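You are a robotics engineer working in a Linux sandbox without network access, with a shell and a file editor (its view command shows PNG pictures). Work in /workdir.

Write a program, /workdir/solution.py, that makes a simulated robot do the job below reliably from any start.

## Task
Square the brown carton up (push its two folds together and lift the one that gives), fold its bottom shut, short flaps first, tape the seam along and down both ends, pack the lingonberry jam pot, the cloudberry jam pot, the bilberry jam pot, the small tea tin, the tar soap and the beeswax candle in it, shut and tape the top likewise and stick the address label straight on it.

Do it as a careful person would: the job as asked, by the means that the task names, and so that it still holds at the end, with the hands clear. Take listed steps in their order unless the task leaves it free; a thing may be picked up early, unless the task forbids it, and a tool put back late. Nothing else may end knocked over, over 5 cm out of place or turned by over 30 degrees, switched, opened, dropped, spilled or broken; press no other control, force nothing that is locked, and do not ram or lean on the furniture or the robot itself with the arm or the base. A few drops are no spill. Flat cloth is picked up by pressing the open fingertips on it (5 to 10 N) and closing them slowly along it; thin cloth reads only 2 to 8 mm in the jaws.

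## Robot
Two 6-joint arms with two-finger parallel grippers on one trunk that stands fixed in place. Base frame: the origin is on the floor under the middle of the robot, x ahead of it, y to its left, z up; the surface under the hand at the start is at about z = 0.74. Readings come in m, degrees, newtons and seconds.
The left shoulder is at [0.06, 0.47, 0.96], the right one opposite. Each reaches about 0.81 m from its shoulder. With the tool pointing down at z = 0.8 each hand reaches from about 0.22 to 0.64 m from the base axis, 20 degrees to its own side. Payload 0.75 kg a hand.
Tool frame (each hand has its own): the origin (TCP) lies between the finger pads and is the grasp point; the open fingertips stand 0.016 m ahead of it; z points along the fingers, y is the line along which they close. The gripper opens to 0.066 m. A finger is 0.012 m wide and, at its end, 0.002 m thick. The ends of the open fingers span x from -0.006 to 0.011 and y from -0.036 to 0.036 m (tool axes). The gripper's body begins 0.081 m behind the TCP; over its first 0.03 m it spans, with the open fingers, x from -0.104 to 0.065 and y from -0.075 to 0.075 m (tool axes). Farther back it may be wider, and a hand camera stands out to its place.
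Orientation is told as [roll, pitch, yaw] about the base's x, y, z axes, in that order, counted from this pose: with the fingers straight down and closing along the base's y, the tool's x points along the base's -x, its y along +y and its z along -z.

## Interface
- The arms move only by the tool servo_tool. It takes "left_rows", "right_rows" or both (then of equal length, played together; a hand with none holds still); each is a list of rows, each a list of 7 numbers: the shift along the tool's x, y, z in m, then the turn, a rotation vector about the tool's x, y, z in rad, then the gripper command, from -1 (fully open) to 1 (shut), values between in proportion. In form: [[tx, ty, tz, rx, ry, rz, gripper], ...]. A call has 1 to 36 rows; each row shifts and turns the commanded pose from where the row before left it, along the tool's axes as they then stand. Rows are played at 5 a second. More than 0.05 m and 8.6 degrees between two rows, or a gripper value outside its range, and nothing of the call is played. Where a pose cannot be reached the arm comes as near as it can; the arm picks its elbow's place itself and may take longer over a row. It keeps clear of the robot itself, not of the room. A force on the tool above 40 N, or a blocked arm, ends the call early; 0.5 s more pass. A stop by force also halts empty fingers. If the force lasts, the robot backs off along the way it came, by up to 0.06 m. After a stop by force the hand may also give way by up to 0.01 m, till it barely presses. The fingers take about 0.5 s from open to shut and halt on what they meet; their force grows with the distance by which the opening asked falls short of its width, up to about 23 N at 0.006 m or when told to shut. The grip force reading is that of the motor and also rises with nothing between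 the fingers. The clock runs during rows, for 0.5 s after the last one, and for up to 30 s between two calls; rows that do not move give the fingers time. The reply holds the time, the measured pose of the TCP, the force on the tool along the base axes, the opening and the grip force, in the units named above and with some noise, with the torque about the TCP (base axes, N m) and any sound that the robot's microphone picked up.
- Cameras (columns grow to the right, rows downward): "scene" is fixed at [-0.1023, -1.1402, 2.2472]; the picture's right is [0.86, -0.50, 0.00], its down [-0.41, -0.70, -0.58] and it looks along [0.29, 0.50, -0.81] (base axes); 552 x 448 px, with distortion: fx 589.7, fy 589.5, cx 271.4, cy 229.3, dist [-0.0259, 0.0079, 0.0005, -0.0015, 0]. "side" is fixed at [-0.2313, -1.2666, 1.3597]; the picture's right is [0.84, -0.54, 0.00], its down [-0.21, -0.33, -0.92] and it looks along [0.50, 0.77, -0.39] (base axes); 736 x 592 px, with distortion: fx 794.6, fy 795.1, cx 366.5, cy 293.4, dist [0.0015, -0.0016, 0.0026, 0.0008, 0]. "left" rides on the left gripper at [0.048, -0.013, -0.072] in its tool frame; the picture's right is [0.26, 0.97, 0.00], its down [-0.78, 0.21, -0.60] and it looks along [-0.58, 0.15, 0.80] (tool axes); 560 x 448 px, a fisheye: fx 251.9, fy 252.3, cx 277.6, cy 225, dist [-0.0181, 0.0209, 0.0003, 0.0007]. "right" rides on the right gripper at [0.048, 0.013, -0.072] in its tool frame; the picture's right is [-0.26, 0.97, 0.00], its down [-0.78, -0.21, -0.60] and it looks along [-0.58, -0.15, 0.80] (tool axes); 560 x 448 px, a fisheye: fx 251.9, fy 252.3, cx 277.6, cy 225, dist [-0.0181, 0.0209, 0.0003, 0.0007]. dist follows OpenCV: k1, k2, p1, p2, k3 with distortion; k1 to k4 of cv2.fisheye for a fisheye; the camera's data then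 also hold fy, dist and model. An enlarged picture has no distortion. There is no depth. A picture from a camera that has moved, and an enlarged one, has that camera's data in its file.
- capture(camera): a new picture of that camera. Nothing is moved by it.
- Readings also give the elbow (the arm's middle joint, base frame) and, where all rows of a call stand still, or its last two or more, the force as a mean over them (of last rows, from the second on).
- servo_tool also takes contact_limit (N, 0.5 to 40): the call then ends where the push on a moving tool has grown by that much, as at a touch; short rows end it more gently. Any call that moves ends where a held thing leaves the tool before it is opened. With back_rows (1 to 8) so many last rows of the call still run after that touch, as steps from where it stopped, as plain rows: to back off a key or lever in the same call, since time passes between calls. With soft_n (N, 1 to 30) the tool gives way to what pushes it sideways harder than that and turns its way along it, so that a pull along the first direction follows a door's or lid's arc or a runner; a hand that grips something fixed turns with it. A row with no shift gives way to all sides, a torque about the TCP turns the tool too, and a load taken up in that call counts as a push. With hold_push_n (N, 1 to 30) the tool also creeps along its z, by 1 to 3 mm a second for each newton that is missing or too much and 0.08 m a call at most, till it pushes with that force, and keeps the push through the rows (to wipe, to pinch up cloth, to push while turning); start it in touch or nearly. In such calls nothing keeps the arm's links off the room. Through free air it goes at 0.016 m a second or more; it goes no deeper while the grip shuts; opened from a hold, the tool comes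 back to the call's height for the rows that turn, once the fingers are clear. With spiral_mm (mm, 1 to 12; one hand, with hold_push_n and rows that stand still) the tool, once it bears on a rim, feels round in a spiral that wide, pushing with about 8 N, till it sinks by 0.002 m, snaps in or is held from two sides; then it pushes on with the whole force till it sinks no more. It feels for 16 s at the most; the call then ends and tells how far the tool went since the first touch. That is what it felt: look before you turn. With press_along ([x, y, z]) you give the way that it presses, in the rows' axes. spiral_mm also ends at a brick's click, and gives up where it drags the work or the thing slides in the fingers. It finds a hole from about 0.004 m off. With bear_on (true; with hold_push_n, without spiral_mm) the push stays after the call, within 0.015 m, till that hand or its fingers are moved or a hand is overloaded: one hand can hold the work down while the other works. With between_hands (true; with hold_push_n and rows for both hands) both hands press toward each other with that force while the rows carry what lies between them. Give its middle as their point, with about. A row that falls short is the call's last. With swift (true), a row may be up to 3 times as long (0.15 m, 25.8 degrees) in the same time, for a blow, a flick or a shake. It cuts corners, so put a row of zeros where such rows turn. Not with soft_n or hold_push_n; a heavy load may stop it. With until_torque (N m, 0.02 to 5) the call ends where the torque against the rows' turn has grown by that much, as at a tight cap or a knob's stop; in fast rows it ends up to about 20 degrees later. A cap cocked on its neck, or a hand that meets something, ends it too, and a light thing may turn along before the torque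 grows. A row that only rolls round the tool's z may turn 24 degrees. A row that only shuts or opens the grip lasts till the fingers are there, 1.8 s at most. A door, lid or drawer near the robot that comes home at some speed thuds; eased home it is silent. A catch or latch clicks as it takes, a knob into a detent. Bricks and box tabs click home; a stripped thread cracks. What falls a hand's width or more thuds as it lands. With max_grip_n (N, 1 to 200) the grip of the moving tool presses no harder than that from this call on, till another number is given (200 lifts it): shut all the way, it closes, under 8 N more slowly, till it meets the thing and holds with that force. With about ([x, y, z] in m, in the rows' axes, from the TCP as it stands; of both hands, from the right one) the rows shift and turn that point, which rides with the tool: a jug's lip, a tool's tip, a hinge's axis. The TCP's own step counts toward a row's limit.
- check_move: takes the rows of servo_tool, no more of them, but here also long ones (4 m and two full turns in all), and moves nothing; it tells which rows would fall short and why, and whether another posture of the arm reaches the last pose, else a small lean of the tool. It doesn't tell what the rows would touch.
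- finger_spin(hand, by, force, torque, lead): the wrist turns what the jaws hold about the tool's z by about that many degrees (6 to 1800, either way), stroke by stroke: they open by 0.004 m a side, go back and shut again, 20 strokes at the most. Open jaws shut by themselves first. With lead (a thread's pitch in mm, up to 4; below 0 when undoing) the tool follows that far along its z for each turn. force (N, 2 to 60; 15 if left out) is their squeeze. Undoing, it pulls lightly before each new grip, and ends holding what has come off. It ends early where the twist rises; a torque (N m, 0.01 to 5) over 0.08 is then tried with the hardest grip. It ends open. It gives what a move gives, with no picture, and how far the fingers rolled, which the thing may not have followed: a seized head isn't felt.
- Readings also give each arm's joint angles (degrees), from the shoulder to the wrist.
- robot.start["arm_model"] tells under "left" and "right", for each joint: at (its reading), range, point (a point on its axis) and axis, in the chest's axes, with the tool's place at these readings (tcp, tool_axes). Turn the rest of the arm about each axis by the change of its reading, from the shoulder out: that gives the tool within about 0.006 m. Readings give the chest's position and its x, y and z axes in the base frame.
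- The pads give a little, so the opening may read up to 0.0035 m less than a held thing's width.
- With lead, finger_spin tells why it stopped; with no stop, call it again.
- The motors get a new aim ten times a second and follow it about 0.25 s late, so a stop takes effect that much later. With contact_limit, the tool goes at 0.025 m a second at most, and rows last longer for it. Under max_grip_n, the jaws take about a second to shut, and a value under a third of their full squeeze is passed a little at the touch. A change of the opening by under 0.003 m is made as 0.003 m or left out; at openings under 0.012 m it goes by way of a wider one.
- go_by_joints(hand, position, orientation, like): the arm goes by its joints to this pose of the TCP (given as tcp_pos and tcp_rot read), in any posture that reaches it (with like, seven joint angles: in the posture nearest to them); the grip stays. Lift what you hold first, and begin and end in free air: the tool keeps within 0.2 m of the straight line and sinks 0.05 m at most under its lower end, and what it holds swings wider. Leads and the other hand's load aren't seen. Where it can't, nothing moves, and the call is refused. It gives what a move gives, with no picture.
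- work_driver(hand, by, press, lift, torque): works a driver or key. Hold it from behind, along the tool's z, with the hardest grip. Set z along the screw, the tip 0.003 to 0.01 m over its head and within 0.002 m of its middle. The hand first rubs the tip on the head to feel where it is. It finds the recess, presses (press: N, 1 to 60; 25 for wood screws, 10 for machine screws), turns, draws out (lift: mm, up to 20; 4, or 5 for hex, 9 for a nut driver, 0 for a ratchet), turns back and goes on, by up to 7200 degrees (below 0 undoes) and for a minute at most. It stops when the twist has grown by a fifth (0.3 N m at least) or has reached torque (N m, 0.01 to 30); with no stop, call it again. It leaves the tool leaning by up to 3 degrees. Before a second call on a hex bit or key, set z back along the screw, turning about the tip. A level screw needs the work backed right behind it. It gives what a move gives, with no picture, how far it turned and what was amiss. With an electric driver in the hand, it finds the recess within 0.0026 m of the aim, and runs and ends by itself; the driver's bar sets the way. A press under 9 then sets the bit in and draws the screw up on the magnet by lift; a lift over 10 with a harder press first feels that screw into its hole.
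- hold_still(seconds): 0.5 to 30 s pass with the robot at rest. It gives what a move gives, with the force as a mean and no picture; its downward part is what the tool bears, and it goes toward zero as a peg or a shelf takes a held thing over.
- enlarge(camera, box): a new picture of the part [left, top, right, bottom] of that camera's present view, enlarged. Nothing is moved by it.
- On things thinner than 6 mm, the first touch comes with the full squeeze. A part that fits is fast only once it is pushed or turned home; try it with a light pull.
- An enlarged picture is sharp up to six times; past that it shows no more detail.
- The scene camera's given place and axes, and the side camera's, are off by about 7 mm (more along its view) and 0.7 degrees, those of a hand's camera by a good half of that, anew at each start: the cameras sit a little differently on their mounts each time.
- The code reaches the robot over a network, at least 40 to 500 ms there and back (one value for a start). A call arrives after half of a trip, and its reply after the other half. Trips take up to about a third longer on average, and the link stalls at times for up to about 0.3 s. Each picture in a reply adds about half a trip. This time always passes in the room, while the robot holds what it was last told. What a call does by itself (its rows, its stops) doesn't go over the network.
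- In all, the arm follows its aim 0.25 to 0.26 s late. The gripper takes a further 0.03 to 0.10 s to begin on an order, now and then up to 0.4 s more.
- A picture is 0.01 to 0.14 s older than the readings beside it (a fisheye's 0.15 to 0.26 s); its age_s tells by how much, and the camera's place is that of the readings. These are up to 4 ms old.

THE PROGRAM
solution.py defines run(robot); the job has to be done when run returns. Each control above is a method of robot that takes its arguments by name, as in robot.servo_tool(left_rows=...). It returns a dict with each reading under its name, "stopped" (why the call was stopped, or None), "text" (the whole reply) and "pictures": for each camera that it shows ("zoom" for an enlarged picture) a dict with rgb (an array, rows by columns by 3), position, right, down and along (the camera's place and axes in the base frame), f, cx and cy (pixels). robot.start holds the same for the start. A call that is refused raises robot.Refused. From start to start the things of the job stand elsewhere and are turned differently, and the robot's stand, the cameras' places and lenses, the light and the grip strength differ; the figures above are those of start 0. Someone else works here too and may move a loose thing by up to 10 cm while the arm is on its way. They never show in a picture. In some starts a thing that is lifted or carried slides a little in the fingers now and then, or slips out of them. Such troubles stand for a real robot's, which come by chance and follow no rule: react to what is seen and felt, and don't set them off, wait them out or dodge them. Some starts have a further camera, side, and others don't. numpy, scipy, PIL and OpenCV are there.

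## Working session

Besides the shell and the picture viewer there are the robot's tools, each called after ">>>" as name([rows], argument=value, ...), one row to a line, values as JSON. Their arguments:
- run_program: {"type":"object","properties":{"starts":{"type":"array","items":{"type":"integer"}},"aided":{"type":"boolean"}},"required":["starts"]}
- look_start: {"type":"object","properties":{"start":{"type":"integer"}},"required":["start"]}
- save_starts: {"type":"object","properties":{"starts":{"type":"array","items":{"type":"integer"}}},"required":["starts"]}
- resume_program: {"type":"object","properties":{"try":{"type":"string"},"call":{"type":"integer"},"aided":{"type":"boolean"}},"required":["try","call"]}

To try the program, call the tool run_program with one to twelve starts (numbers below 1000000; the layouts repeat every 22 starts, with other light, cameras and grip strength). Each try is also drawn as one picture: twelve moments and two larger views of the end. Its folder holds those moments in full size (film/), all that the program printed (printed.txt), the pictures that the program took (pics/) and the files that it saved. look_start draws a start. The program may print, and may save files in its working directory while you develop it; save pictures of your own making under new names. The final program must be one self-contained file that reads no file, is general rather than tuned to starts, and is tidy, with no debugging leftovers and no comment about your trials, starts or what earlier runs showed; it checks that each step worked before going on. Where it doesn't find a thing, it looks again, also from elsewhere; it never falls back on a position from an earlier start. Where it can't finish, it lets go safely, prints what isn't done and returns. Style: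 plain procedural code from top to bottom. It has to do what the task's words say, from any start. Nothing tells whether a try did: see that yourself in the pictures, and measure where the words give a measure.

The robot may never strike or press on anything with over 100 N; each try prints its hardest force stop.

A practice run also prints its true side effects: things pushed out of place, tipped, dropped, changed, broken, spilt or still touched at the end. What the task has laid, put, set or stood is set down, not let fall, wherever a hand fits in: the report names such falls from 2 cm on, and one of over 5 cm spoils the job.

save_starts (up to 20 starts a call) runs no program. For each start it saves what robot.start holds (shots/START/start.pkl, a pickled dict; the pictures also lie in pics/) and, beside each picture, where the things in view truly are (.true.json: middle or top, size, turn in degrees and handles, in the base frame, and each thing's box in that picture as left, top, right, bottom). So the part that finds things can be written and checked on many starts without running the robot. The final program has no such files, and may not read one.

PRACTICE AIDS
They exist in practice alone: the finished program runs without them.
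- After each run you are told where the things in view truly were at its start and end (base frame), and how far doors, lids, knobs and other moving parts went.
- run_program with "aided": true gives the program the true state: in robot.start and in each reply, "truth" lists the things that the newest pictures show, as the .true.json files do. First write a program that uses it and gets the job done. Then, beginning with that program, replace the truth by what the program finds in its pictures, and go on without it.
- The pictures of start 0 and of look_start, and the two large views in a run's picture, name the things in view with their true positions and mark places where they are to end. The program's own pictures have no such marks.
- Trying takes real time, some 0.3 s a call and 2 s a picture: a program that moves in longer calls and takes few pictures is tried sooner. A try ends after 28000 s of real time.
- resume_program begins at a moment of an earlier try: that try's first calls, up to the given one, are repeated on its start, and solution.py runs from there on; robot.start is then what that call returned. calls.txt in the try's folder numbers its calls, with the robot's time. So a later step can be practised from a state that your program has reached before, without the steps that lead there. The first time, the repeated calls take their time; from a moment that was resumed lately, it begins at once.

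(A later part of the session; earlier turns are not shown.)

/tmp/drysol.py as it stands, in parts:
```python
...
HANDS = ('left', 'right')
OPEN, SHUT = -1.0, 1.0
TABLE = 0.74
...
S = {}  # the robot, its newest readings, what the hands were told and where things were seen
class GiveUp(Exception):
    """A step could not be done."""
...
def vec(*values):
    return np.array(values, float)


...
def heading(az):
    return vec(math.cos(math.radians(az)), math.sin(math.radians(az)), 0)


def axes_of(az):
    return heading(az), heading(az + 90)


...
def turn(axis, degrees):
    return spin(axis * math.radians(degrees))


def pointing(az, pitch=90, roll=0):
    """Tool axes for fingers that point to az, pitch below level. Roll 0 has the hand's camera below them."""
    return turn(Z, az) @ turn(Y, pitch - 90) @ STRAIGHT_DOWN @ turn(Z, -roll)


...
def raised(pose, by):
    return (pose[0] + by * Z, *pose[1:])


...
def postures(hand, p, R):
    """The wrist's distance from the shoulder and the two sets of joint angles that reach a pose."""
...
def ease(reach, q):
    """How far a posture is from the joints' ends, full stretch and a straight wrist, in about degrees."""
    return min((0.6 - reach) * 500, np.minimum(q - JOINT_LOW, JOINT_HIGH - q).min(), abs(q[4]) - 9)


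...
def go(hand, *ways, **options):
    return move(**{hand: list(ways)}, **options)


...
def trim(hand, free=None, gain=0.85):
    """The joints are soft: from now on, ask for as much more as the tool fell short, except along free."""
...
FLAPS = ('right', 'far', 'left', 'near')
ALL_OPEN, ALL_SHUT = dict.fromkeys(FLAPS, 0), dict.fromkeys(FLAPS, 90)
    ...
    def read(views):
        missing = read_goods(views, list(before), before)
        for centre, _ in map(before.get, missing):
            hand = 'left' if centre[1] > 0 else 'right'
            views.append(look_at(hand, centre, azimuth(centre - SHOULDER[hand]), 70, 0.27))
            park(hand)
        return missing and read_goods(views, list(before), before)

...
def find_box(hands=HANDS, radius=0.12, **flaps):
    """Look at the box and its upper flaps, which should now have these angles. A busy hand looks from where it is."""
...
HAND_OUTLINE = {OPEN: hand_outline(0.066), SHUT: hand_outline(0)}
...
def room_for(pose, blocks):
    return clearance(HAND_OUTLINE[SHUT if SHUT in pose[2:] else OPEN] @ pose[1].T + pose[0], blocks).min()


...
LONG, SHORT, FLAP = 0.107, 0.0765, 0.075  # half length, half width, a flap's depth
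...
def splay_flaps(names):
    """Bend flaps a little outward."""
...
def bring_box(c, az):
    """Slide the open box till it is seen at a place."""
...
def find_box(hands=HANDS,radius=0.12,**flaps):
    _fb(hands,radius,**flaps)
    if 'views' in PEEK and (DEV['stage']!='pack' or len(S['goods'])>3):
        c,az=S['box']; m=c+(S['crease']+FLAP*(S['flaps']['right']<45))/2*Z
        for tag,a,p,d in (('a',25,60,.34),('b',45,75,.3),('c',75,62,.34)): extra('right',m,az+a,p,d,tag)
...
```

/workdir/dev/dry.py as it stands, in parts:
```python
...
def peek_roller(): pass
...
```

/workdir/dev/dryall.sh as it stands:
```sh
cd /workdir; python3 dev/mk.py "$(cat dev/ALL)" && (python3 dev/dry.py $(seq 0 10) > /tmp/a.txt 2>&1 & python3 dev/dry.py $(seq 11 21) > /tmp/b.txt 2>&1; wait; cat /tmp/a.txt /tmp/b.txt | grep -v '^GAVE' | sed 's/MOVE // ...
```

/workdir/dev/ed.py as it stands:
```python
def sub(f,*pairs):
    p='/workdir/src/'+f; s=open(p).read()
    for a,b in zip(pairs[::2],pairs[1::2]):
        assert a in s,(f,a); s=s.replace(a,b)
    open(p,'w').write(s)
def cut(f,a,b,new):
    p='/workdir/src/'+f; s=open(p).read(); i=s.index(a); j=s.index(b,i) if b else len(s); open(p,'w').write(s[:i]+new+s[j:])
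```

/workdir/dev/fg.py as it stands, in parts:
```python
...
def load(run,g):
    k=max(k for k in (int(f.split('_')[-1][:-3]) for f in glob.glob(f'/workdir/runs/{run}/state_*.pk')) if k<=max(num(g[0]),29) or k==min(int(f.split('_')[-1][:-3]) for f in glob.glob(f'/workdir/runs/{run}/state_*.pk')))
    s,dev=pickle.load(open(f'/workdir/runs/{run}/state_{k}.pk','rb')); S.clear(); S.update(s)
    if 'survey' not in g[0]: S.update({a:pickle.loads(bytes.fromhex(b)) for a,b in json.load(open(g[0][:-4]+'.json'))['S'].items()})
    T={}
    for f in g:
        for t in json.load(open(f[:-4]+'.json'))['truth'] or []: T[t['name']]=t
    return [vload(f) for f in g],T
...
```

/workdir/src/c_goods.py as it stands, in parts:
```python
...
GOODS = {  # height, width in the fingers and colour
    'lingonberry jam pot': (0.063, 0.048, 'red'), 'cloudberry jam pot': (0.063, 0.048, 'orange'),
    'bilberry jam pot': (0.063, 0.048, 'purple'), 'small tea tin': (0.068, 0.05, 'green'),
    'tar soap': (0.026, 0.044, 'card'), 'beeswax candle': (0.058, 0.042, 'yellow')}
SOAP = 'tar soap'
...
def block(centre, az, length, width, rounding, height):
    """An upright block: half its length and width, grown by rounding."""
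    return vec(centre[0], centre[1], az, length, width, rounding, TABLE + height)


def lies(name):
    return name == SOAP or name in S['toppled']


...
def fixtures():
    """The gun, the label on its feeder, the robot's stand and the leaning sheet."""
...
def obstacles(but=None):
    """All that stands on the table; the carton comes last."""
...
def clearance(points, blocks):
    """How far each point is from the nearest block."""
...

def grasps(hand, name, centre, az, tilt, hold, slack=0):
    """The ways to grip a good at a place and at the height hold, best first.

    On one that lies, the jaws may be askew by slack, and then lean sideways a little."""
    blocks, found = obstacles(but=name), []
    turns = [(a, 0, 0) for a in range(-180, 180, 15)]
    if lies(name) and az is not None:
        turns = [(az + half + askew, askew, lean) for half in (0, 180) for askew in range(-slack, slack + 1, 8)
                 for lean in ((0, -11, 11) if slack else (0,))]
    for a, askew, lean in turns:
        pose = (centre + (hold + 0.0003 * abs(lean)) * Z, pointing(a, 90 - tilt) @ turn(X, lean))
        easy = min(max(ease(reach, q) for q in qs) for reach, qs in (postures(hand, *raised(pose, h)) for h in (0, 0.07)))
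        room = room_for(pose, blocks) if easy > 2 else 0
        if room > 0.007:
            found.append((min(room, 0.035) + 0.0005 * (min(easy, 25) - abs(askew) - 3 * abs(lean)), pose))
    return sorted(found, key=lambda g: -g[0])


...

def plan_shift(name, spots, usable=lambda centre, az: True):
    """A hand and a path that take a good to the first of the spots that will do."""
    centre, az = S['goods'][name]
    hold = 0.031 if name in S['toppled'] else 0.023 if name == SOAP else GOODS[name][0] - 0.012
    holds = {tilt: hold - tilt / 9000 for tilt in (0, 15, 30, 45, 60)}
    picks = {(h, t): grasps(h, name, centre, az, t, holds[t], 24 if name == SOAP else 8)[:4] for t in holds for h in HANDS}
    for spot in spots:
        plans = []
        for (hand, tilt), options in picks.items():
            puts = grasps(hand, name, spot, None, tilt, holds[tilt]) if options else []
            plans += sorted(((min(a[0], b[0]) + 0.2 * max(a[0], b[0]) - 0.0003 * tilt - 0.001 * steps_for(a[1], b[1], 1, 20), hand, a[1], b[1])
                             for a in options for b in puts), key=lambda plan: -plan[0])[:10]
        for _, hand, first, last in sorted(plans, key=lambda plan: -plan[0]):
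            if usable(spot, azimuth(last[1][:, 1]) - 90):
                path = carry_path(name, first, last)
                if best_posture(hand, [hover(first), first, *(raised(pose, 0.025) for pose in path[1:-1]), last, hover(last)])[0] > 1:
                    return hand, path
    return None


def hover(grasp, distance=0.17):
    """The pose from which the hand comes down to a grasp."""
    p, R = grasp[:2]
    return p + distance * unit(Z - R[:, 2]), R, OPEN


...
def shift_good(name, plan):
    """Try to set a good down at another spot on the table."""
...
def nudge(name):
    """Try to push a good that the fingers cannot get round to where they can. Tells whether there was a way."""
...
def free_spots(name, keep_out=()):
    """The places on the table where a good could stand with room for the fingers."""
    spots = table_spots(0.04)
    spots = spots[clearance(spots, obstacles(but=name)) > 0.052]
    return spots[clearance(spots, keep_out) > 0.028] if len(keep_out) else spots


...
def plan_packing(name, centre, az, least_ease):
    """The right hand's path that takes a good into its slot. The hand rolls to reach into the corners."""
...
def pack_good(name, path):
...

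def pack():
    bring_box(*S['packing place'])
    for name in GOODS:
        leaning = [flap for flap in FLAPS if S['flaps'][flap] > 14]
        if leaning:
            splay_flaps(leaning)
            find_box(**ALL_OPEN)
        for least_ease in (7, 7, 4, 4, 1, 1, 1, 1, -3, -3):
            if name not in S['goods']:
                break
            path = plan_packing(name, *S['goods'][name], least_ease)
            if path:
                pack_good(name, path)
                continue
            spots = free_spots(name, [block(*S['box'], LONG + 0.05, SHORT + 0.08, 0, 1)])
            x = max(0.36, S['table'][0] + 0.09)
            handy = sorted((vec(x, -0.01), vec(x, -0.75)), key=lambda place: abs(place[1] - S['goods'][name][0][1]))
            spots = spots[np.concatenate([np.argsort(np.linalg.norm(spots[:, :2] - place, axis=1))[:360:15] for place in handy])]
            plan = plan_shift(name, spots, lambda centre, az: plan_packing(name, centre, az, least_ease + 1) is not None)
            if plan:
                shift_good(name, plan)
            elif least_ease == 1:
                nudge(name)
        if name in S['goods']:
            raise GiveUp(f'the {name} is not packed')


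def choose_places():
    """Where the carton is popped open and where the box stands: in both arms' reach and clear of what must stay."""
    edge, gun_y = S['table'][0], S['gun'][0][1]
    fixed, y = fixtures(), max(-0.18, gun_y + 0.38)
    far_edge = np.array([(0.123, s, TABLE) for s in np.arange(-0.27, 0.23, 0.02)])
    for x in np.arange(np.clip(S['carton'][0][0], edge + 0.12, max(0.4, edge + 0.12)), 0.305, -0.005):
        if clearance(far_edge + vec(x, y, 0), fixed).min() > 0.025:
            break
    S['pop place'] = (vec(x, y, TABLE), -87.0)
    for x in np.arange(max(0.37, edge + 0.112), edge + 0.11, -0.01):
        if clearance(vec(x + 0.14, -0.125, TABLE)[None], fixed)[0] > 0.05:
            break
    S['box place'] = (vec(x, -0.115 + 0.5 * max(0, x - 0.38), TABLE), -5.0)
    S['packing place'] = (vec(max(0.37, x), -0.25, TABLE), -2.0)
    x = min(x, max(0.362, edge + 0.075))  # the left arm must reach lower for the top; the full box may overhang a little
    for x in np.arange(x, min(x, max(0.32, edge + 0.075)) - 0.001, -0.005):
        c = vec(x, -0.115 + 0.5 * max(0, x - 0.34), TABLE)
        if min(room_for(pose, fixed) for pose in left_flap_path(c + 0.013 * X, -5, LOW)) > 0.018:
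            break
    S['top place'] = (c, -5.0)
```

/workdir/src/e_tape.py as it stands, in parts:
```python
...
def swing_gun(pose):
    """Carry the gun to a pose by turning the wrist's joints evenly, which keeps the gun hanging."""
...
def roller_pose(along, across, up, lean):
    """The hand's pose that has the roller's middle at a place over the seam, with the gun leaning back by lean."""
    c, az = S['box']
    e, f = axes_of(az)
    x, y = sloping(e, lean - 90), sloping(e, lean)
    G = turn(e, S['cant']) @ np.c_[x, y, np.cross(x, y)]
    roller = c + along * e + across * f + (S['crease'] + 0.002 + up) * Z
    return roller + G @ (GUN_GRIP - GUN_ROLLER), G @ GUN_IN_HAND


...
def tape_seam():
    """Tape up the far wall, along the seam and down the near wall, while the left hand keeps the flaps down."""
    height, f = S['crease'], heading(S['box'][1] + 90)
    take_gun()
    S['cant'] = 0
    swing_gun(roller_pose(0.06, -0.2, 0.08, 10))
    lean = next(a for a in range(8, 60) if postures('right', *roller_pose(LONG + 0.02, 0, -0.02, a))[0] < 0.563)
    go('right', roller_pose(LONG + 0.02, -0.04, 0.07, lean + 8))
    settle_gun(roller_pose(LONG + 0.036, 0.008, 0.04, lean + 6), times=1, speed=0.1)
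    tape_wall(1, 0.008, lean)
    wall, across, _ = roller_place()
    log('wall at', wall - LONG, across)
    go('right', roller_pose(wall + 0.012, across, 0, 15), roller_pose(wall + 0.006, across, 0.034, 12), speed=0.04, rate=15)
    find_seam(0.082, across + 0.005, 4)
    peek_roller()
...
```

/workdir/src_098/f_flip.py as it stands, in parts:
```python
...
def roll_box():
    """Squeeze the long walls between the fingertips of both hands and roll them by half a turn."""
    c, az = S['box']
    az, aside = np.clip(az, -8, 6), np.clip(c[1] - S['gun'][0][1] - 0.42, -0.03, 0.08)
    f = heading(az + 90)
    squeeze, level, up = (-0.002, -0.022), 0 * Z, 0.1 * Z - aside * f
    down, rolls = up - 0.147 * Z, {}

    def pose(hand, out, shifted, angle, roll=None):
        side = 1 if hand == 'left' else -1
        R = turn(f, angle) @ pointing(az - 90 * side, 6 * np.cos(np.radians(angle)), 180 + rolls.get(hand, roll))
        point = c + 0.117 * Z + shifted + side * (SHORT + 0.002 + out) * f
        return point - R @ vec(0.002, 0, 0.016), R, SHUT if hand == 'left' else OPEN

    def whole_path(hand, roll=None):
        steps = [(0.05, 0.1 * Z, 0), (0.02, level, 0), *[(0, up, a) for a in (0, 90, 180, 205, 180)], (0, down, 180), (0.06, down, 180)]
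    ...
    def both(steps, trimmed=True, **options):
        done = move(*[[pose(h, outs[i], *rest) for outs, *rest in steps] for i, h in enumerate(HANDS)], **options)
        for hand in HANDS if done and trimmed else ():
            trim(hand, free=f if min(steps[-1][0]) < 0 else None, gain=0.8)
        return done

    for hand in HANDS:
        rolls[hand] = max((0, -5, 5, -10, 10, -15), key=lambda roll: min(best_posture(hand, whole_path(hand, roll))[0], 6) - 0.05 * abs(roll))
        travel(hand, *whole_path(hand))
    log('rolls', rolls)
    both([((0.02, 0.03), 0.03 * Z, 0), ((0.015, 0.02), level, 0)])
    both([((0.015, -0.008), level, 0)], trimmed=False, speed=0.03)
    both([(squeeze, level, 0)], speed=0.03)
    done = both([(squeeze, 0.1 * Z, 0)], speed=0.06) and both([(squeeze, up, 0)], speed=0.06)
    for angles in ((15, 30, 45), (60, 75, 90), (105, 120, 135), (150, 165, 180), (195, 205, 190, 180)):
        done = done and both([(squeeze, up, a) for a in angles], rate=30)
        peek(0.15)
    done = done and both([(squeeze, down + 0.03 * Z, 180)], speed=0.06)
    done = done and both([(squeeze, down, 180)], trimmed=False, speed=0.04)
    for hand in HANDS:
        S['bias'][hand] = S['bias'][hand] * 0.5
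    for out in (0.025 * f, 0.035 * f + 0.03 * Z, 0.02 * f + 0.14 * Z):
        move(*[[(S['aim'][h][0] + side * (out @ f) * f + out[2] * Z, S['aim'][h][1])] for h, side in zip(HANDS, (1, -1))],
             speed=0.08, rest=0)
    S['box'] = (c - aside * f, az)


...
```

```bash
cd /workdir; cat > /tmp/e1.py <<'E'
exec(open('/workdir/dev/ed.py').read())
sub('e_tape.py',"""    swing_gun(roller_pose(0.06, -0.2, 0.08, 10))
    lean""","""    swing_gun(roller_pose(0.04, -0.24, 0.08, 10))
    # A gun that has not swivelled by its weight does so as it meets the box's right wall.
    go('right', roller_pose(0.04, -0.24, -0.045, 10), roller_pose(0.04, -0.15, -0.045, 10), speed=0.1)
    trim('right')
    go('right', roller_pose(0.04, -0.12, -0.045, 10), speed=0.05)
    peek_roller()
    go('right', roller_pose(0.04, -0.135, -0.03, 10), roller_pose(0.04, -0.135, 0.07, 10), speed=0.1, rest=0)
    lean""")
sub('f_flip.py',"""    f = heading(az + 90)
    squeeze, level, up = (-0.002, -0.022), 0 * Z, 0.1 * Z - aside * f
    down, rolls = up - 0.147 * Z, {}
""","""    e, f = axes_of(az)
    to_label = clearance(c + LONG * e + np.outer(np.linspace(-SHORT, SHORT, 9), f), fixtures()[2:4]).min()
    back = -np.clip(0.045 - to_label, 0, 0.028) * e  # the squeeze drives the box ahead, and the label would stick to it
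    squeeze, level, up = (-0.002, -0.022), 0 * Z, back + 0.1 * Z - aside * f
    down, rolls = up - back / 2 - 0.147 * Z, {}
""","""    both([(squeeze, level, 0)], speed=0.03)
    done = both([(squeeze, 0.1 * Z, 0)], speed=0.06)""","""    both([(squeeze, back, 0)], speed=0.03)
    done = both([(squeeze, back + 0.1 * Z, 0)], speed=0.06)""","S['box'] = (c - aside * f, az)","S['box'] = (c + back / 2 - aside * f, az)")
sub('c_goods.py',"""    for x in np.arange(max(0.37, edge + 0.112), edge + 0.11, -0.01):
        if clearance(vec(x + 0.14, -0.125, TABLE)[None], fixed)[0] > 0.05:
            break
    S['box place'] = (vec(x, -0.115 + 0.5 * max(0, x - 0.38), TABLE), -5.0)
""","""    for x in np.arange(max(0.37, edge + 0.112), edge + 0.11, -0.01):
        roomy = clearance(vec(x + 0.14, -0.125, TABLE)[None], fixed)[0] > 0.05
        if roomy:
            break
    S['box place'] = (vec(x, -0.115 + 0.5 * max(x - 0.38, 0 if roomy else -0.04), TABLE), -5.0)
""")
E
python3 /tmp/e1.py
cat > dev/t23.py <<'E'
exec(open('/workdir/dev/off.py').read())
import re
def case84():
    s,dev=pickle.load(open('/workdir/runs/101_start84/state_399.pk','rb')); S.update(s); S['box']=(vec(.418,-.255,TABLE),-2.)
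    S['goods']['lingonberry jam pot']=(vec(.574,-.067,TABLE),125.); S['toppled']={'lingonberry jam pot'}
for c in sys.argv[1:]:
    if c=='84': case84()
    else: S.clear(); S.update(pickle.load(open(f'/tmp/stress_{c}.pk','rb')))
    name=next(n for n in GOODS if n in S['goods']); centre,az=S['goods'][name]
    print(c,name,centre[:2].round(3),round(az),lies(name),'box',S['box'][0][:2].round(3),'label',S['label'][0][:2].round(3),'sheet',S['sheet'][0][:2].round(3),'gun',S['gun'][0][:2].round(3),'table',S['table'].round(3),'clear',(1000*np.array([clearance(centre[None],[b])[0] for b in obstacles(but=name)])).astype(int)[[0,1,2,3,5,-1]])
    hold = 0.031 if name in S['toppled'] else 0.023 if name == SOAP else GOODS[name][0] - 0.012
    for label,box in (('box',S['box']),('nobox',(vec(3,3,TABLE),0.))):
        keep=S['box']; S['box']=box
        print('   ',label,{h[0]+str(t):len(grasps(h,name,centre,az,t,hold-t/9000,24 if name==SOAP else 8)) for t in (0,15,30,45,60,70) for h in HANDS if grasps(h,name,centre,az,t,hold-t/9000,24 if name==SOAP else 8)})
        S['box']=keep
E
python3 dev/t23.py 84 9_1 13_1 18_2 3_3 18_3 11_4 15_6
```

```text
84 lingonberry jam pot [ 0.574 -0.067] 125 True box [ 0.418 -0.255] label [0.655 0.131] sheet [ 0.756 -0.227] gun [ 0.525 -0.535] table [ 0.308 -0.847] clear [406 411 145 162 183 117]
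    box {}
    nobox {}
9_1 lingonberry jam pot [ 0.651 -0.038] -7 False box [ 0.374 -0.25 ] label [0.65  0.073] sheet [ 0.734 -0.318] gun [ 0.511 -0.587] table [ 0.262 -0.898] clear [509 525  49  71  84 210]
    box {}
    nobox {}
13_1 tar soap [ 0.613 -0.921] -25 True box [ 0.37 -0.25] label [ 0.602 -0.12 ] sheet [ 0.706 -0.478] gun [ 0.468 -0.776] table [ 0.258 -1.098] clear [131 127 741 763 240 600]
    box {}
    nobox {}
18_2 cloudberry jam pot [ 0.619 -0.014] 22 False box [ 0.42 -0.25] label [0.65  0.134] sheet [ 0.756 -0.225] gun [ 0.532 -0.533] table [ 0.308 -0.847] clear [459 454  86 108 138 179]
    box {'r70': 1}
    nobox {'r70': 2}
3_3 tar soap [ 0.641 -0.176] -60 True box [ 0.37 -0.25] label [ 0.599 -0.024] sheet [ 0.711 -0.385] gun [ 0.471 -0.688] table [ 0.258 -1.002] clear [468 446  93 115  71 156]
    box {}
    nobox {}
18_3 cloudberry jam pot [0.658 0.007] 41 False box [ 0.42 -0.25] label [0.643 0.135] sheet [ 0.756 -0.232] gun [ 0.527 -0.533] table [ 0.308 -0.847] clear [487 474  68  90 107 217]
    box {}
    nobox {}
11_4 lingonberry jam pot [0.611 0.049] 1 False box [ 0.374 -0.25 ] label [0.63  0.154] sheet [ 0.754 -0.151] gun [ 0.509 -0.508] table [ 0.262 -0.847] clear [511 526  45  67 151 252]
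    box {}
    nobox {}
15_6 small tea tin [ 0.419 -1.022] 57 True box [ 0.374 -0.25 ] label [ 0.65  -0.126] sheet [ 0.735 -0.51 ] gun [ 0.522 -0.828] table [ 0.262 -1.102] clear [193  71 864 886 446 688]
    box {}
    nobox {}
```

```bash
cd /workdir; cat > dev/t24.py <<'E'
exec(open('/workdir/dev/t23.py').read().split('for c in sys.argv')[0])
for c in sys.argv[1:]:
    if c=='84': case84()
    else: S.clear(); S.update(pickle.load(open(f'/tmp/stress_{c}.pk','rb')))
    name=next(n for n in GOODS if n in S['goods']); centre,az=S['goods'][name]; blocks=obstacles(but=name)
    hold = 0.031 if name in S['toppled'] else 0.023 if name == SOAP else GOODS[name][0] - 0.012
    out=[]
    for h in HANDS:
      for tilt in (0,8,15,22,30,38,45,52,60,66):
       for roll in (0,180):
        turns=[(a,0,l) for a in range(-180,180,5) for l in (0,)] if not lies(name) else [(az+half+k,k,l) for half in (0,180) for k in range(-24,25,8) if abs(k)<=8 or name==SOAP for l in (0,-11,11,-22,22)]
        for a,k,l in turns:
            pose=(centre+(hold-tilt/9000+0.0003*abs(l))*Z,pointing(a,90-tilt,roll)@turn(X,l))
            easy=min(max(ease(r,q) for q in qs) for r,qs in (postures(h,*raised(pose,u)) for u in (0,0.07)))
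            if easy>-4:
                room=room_for(pose,blocks); low=(HAND_OUTLINE[OPEN]@pose[1].T+pose[0])[:,2].min()-TABLE
                if room>0.003: out.append((min(easy,6)+min(room,0.012)*1000,h[0],tilt,roll,int(a),k,l,'e%d r%d low%d'%(easy,room*1000,low*1000)))
    print(c,name[:5],len(out),[o[1:] for o in sorted(out,reverse=True)[:4]])
E
python3 dev/t24.py 84 9_1 13_1 18_2 3_3 18_3 11_4 15_6
```

```text
84 lingo 66 [('r', 22, 0, 117, -8, 22, 'e7 r16 low5'), ('r', 15, 180, 313, 8, 22, 'e6 r29 low7'), ('r', 15, 180, 117, -8, -22, 'e7 r15 low7'), ('r', 15, 0, 313, 8, -22, 'e6 r24 low6')]
9_1 lingo 54 [('r', 60, 0, 50, 0, 0, 'e1 r11 low21'), ('r', 66, 0, 45, 0, 0, 'e1 r10 low11'), ('r', 52, 0, 45, 0, 0, 'e0 r10 low28'), ('r', 60, 0, 45, 0, 0, 'e1 r10 low21')]
13_1 tar s 120 [('r', 52, 0, -41, -16, -11, 'e2 r18 low0'), ('r', 52, 0, -49, -24, -22, 'e1 r22 low0'), ('r', 45, 0, -49, -24, -11, 'e1 r21 low-1'), ('r', 45, 0, -25, 0, 11, 'e1 r11 low-1')]
18_2 cloud 92 [('r', 52, 180, 45, 0, 0, 'e4 r18 low23'), ('r', 52, 0, 45, 0, 0, 'e4 r18 low28'), ('r', 52, 180, 30, 0, 0, 'e3 r46 low23'), ('r', 52, 0, 30, 0, 0, 'e3 r46 low28')]
3_3 tar s 159 [('r', 45, 180, 96, -24, -22, 'e7 r24 low1'), ('r', 45, 0, 96, -24, 22, 'e7 r24 low-1'), ('r', 38, 180, 96, -24, -22, 'e8 r24 low0'), ('r', 38, 0, 96, -24, 22, 'e8 r24 low-2')]
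18_3 cloud 0 []
11_4 lingo 0 []
15_6 small 40 [('r', 22, 180, 245, 8, 22, 'e10 r21 low7'), ('r', 22, 180, 237, 0, 22, 'e9 r17 low7'), ('r', 22, 180, 229, -8, 22, 'e7 r17 low7'), ('r', 15, 180, 245, 8, 22, 'e8 r30 low7')]
```

```bash
cd /workdir; cat > /tmp/e2.py <<'E'
exec(open('/workdir/dev/ed.py').read())
sub('c_goods.py',"def grasps(hand, name, centre, az, tilt, hold, slack=0):","def grasps(hand, name, centre, az, tilt, hold, slack=0, least_ease=1):",
"""        turns = [(az + half + askew, askew, lean) for half in (0, 180) for askew in range(-slack, slack + 1, 8)
                 for lean in ((0, -11, 11) if slack else (0,))]
""","""        leans = (0,) if not slack else (0, -11, 11) if name == SOAP else (0, -11, 11, -22, 22)
        turns = [(az + half + askew, askew, lean) for half in (0, 180) for askew in range(-slack, slack + 1, 8) for lean in leans]
""","if easy > 2 else 0","if easy > least_ease + 1 else 0",
"def plan_shift(name, spots, usable=lambda centre, az: True):","def plan_shift(name, spots, usable=lambda centre, az: True, least_ease=1):",
"for tilt in (0, 15, 30, 45, 60)}","for tilt in (0, 15, 30, 45, 52, 60)}",
"holds[t], 24 if name == SOAP else 8)[:4]","holds[t], 24 if name == SOAP else 8, least_ease)[:4]",
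"last, hover(last)])[0] > 1:\n                    return hand, path","last, hover(last)])[0] > least_ease:\n                    return hand, path")
cut('c_goods.py',"def pack():","def choose_places():",'''def plan_handing(name, least_ease):
    """A way to set a good down where the right hand can take it into the box."""
    spots = free_spots(name, [block(*S['box'], LONG + 0.05, SHORT + 0.08, 0, 1)])
    x = max(0.36, S['table'][0] + 0.09)
    handy = sorted((vec(x, -0.01), vec(x, -0.75)), key=lambda place: abs(place[1] - S['goods'][name][0][1]))
    spots = spots[np.concatenate([np.argsort(np.linalg.norm(spots[:, :2] - place, axis=1))[:360:15] for place in handy])]
    return plan_shift(name, spots, lambda centre, az: plan_packing(name, centre, az, least_ease + 1) is not None, min(least_ease, 1))


def try_packing(name):
    """Pack a good, with ever less easy postures, and move it first where it must be."""
    leaning = [flap for flap in FLAPS if S['flaps'][flap] > 14]
    if leaning:
        splay_flaps(leaning)
        find_box(**ALL_OPEN)
    for least_ease in (7, 7, 4, 4, 1, 1, 1, 1, -3, -3, -3, -3):
        if name not in S['goods']:
            return
        path = plan_packing(name, *S['goods'][name], least_ease)
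        plan = None if path else plan_handing(name, least_ease)
        if path:
            pack_good(name, path)
        elif plan:
            shift_good(name, plan)
        elif least_ease == 1:
            nudge(name)


def pack():
    bring_box(*S['packing place'])
    for name in 2 * list(GOODS):  # one that is hemmed in gets a second turn
        if name in S['goods']:
            try_packing(name)
    if S['goods']:
        raise GiveUp('not packed: ' + ', '.join(S['goods']))


''')
E
python3 /tmp/e2.py; cat > dev/t25.py <<'E'
exec(open('/workdir/dev/t23.py').read().split('for c in sys.argv')[0])
for c in sys.argv[1:]:
    if c=='84': case84()
    else: S.clear(); S.update(pickle.load(open(f'/tmp/stress_{c}.pk','rb')))
    name=next(n for n in GOODS if n in S['goods'])
    for le in (7,1,-3):
        t0=time.time(); p=plan_handing(name,le); print(c,name[:5],le,p and (p[0],p[1][-1][0].round(3)),'%.1f s'%(time.time()-t0))
        if p: break
E
python3 dev/t25.py 84 9_1 13_1 18_2 3_3 18_3 11_4 15_6
```

```text
84 lingo 7 ('right', array([ 0.398, -0.012,  0.771])) 0.1 s
9_1 lingo 7 None 0.0 s
9_1 lingo 1 None 0.0 s
9_1 lingo -3 ('right', array([ 0.358, -0.012,  0.784])) 0.1 s
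13_1 tar s 7 ('right', array([ 0.348, -0.703,  0.757])) 0.1 s
18_2 cloud 7 ('right', array([ 0.398, -0.012,  0.785])) 0.1 s
3_3 tar s 7 None 0.1 s
3_3 tar s 1 None 0.1 s
3_3 tar s -3 ('right', array([ 0.353, -0.802,  0.758])) 6.9 s
18_3 cloud 7 None 0.0 s
18_3 cloud 1 None 0.0 s
18_3 cloud -3 None 0.0 s
11_4 lingo 7 None 0.1 s
11_4 lingo 1 None 0.1 s
11_4 lingo -3 None 0.1 s
15_6 small 7 ('right', array([ 0.358, -0.748,  0.769])) 0.1 s
```

```bash
cd /workdir; bash dev/dryall.sh 2>&1 | cut -c1-230; PEEK=roller,label python3 dev/mk.py "$(cat dev/ALL)"
```

```text
0 cpu 9 M8 P2 | label plan None | label plan ('right', (38, 0, 90)) |  667 t1400
1 cpu 6 M8 P1 | label plan None | label plan ('right', (38, 0, -90)) |  638 t1359
2 cpu 11 M8 P3 | label plan None | label plan ('right', (38, 0, 90)) |  699 t1442 01:41:49 | NEAR fix r place_carton 11 | NEAR fix r lift_tube
3 cpu 6 M7 P1 | label plan None | label plan ('right', (38, 0, -90)) |  625 t1330
4 cpu 6 M8 P2 | label plan ('right', (38, -20, 90)) |  658 t1365 01:42:02 | NEAR fix r lift_tube
5 cpu 6 M7 P2 | label plan None | label plan ('right', (38, 0, 90)) |  654 t1377 01:42:08 | NEAR fix r lift_tube
6 cpu 6 M7 P2 | label plan ('left', (30, 0, 90)) |  653 t1360
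7 cpu 6 M6 P2 | label plan None | label plan ('right', (38, 0, -90)) |  635 t1341
8 cpu 8 M9 P2 | label plan None | label plan ('right', (38, 0, -90)) |  675 t1405
9 cpu 5 M7 P1 | label plan ('left', (38, 20, 90)) |  620 t1305
10 cpu 8 M7 P2 | label plan None | label plan ('right', (38, 20, 90)) |  654 t1376 01:42:41 | NEAR fix r place_carton
11 cpu 8 M8 P1 | label plan ('left', (38, 0, 90)) |  633 t1307
12 cpu 6 M8 P2 | label plan ('left', (30, 0, 90)) |  664 t1374
13 cpu 7 M9 P2 | label plan None | label plan ('right', (38, 20, 90)) |  677 t1425
14 cpu 7 M7 P1 | label plan ('left', (38, 0, 90)) |  623 t1314
15 cpu 6 M7 P2 | label plan None | label plan ('right', (38, 0, 90)) |  658 t1373
16 cpu 6 M8 P2 | label plan ('left', (30, 35, 90)) |  661 t1377 01:42:04 | E r pick_up -2 | E r carry -2
17 cpu 6 M7 P2 | label plan ('left', (38, 35, 90)) |  650 t1356
18 cpu 8 M8 P1 | label plan ('left', (30, 0, 90)) |  637 t1342
19 cpu 8 M7 P2 | label plan ('left', (30, 35, 90)) |  651 t1367 01:42:25 | NEAR fix r place_carton
20 cpu 6 M8 P2 | label plan None | label plan ('right', (38, 0, 90)) |  671 t1384 01:42:32 | NEAR small r place_carton 0 | NEAR fix r lift_tube
21 cpu 6 M8 P1 | label plan None | label plan ('right', (38, 0, 90)) |  642 t1371
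```

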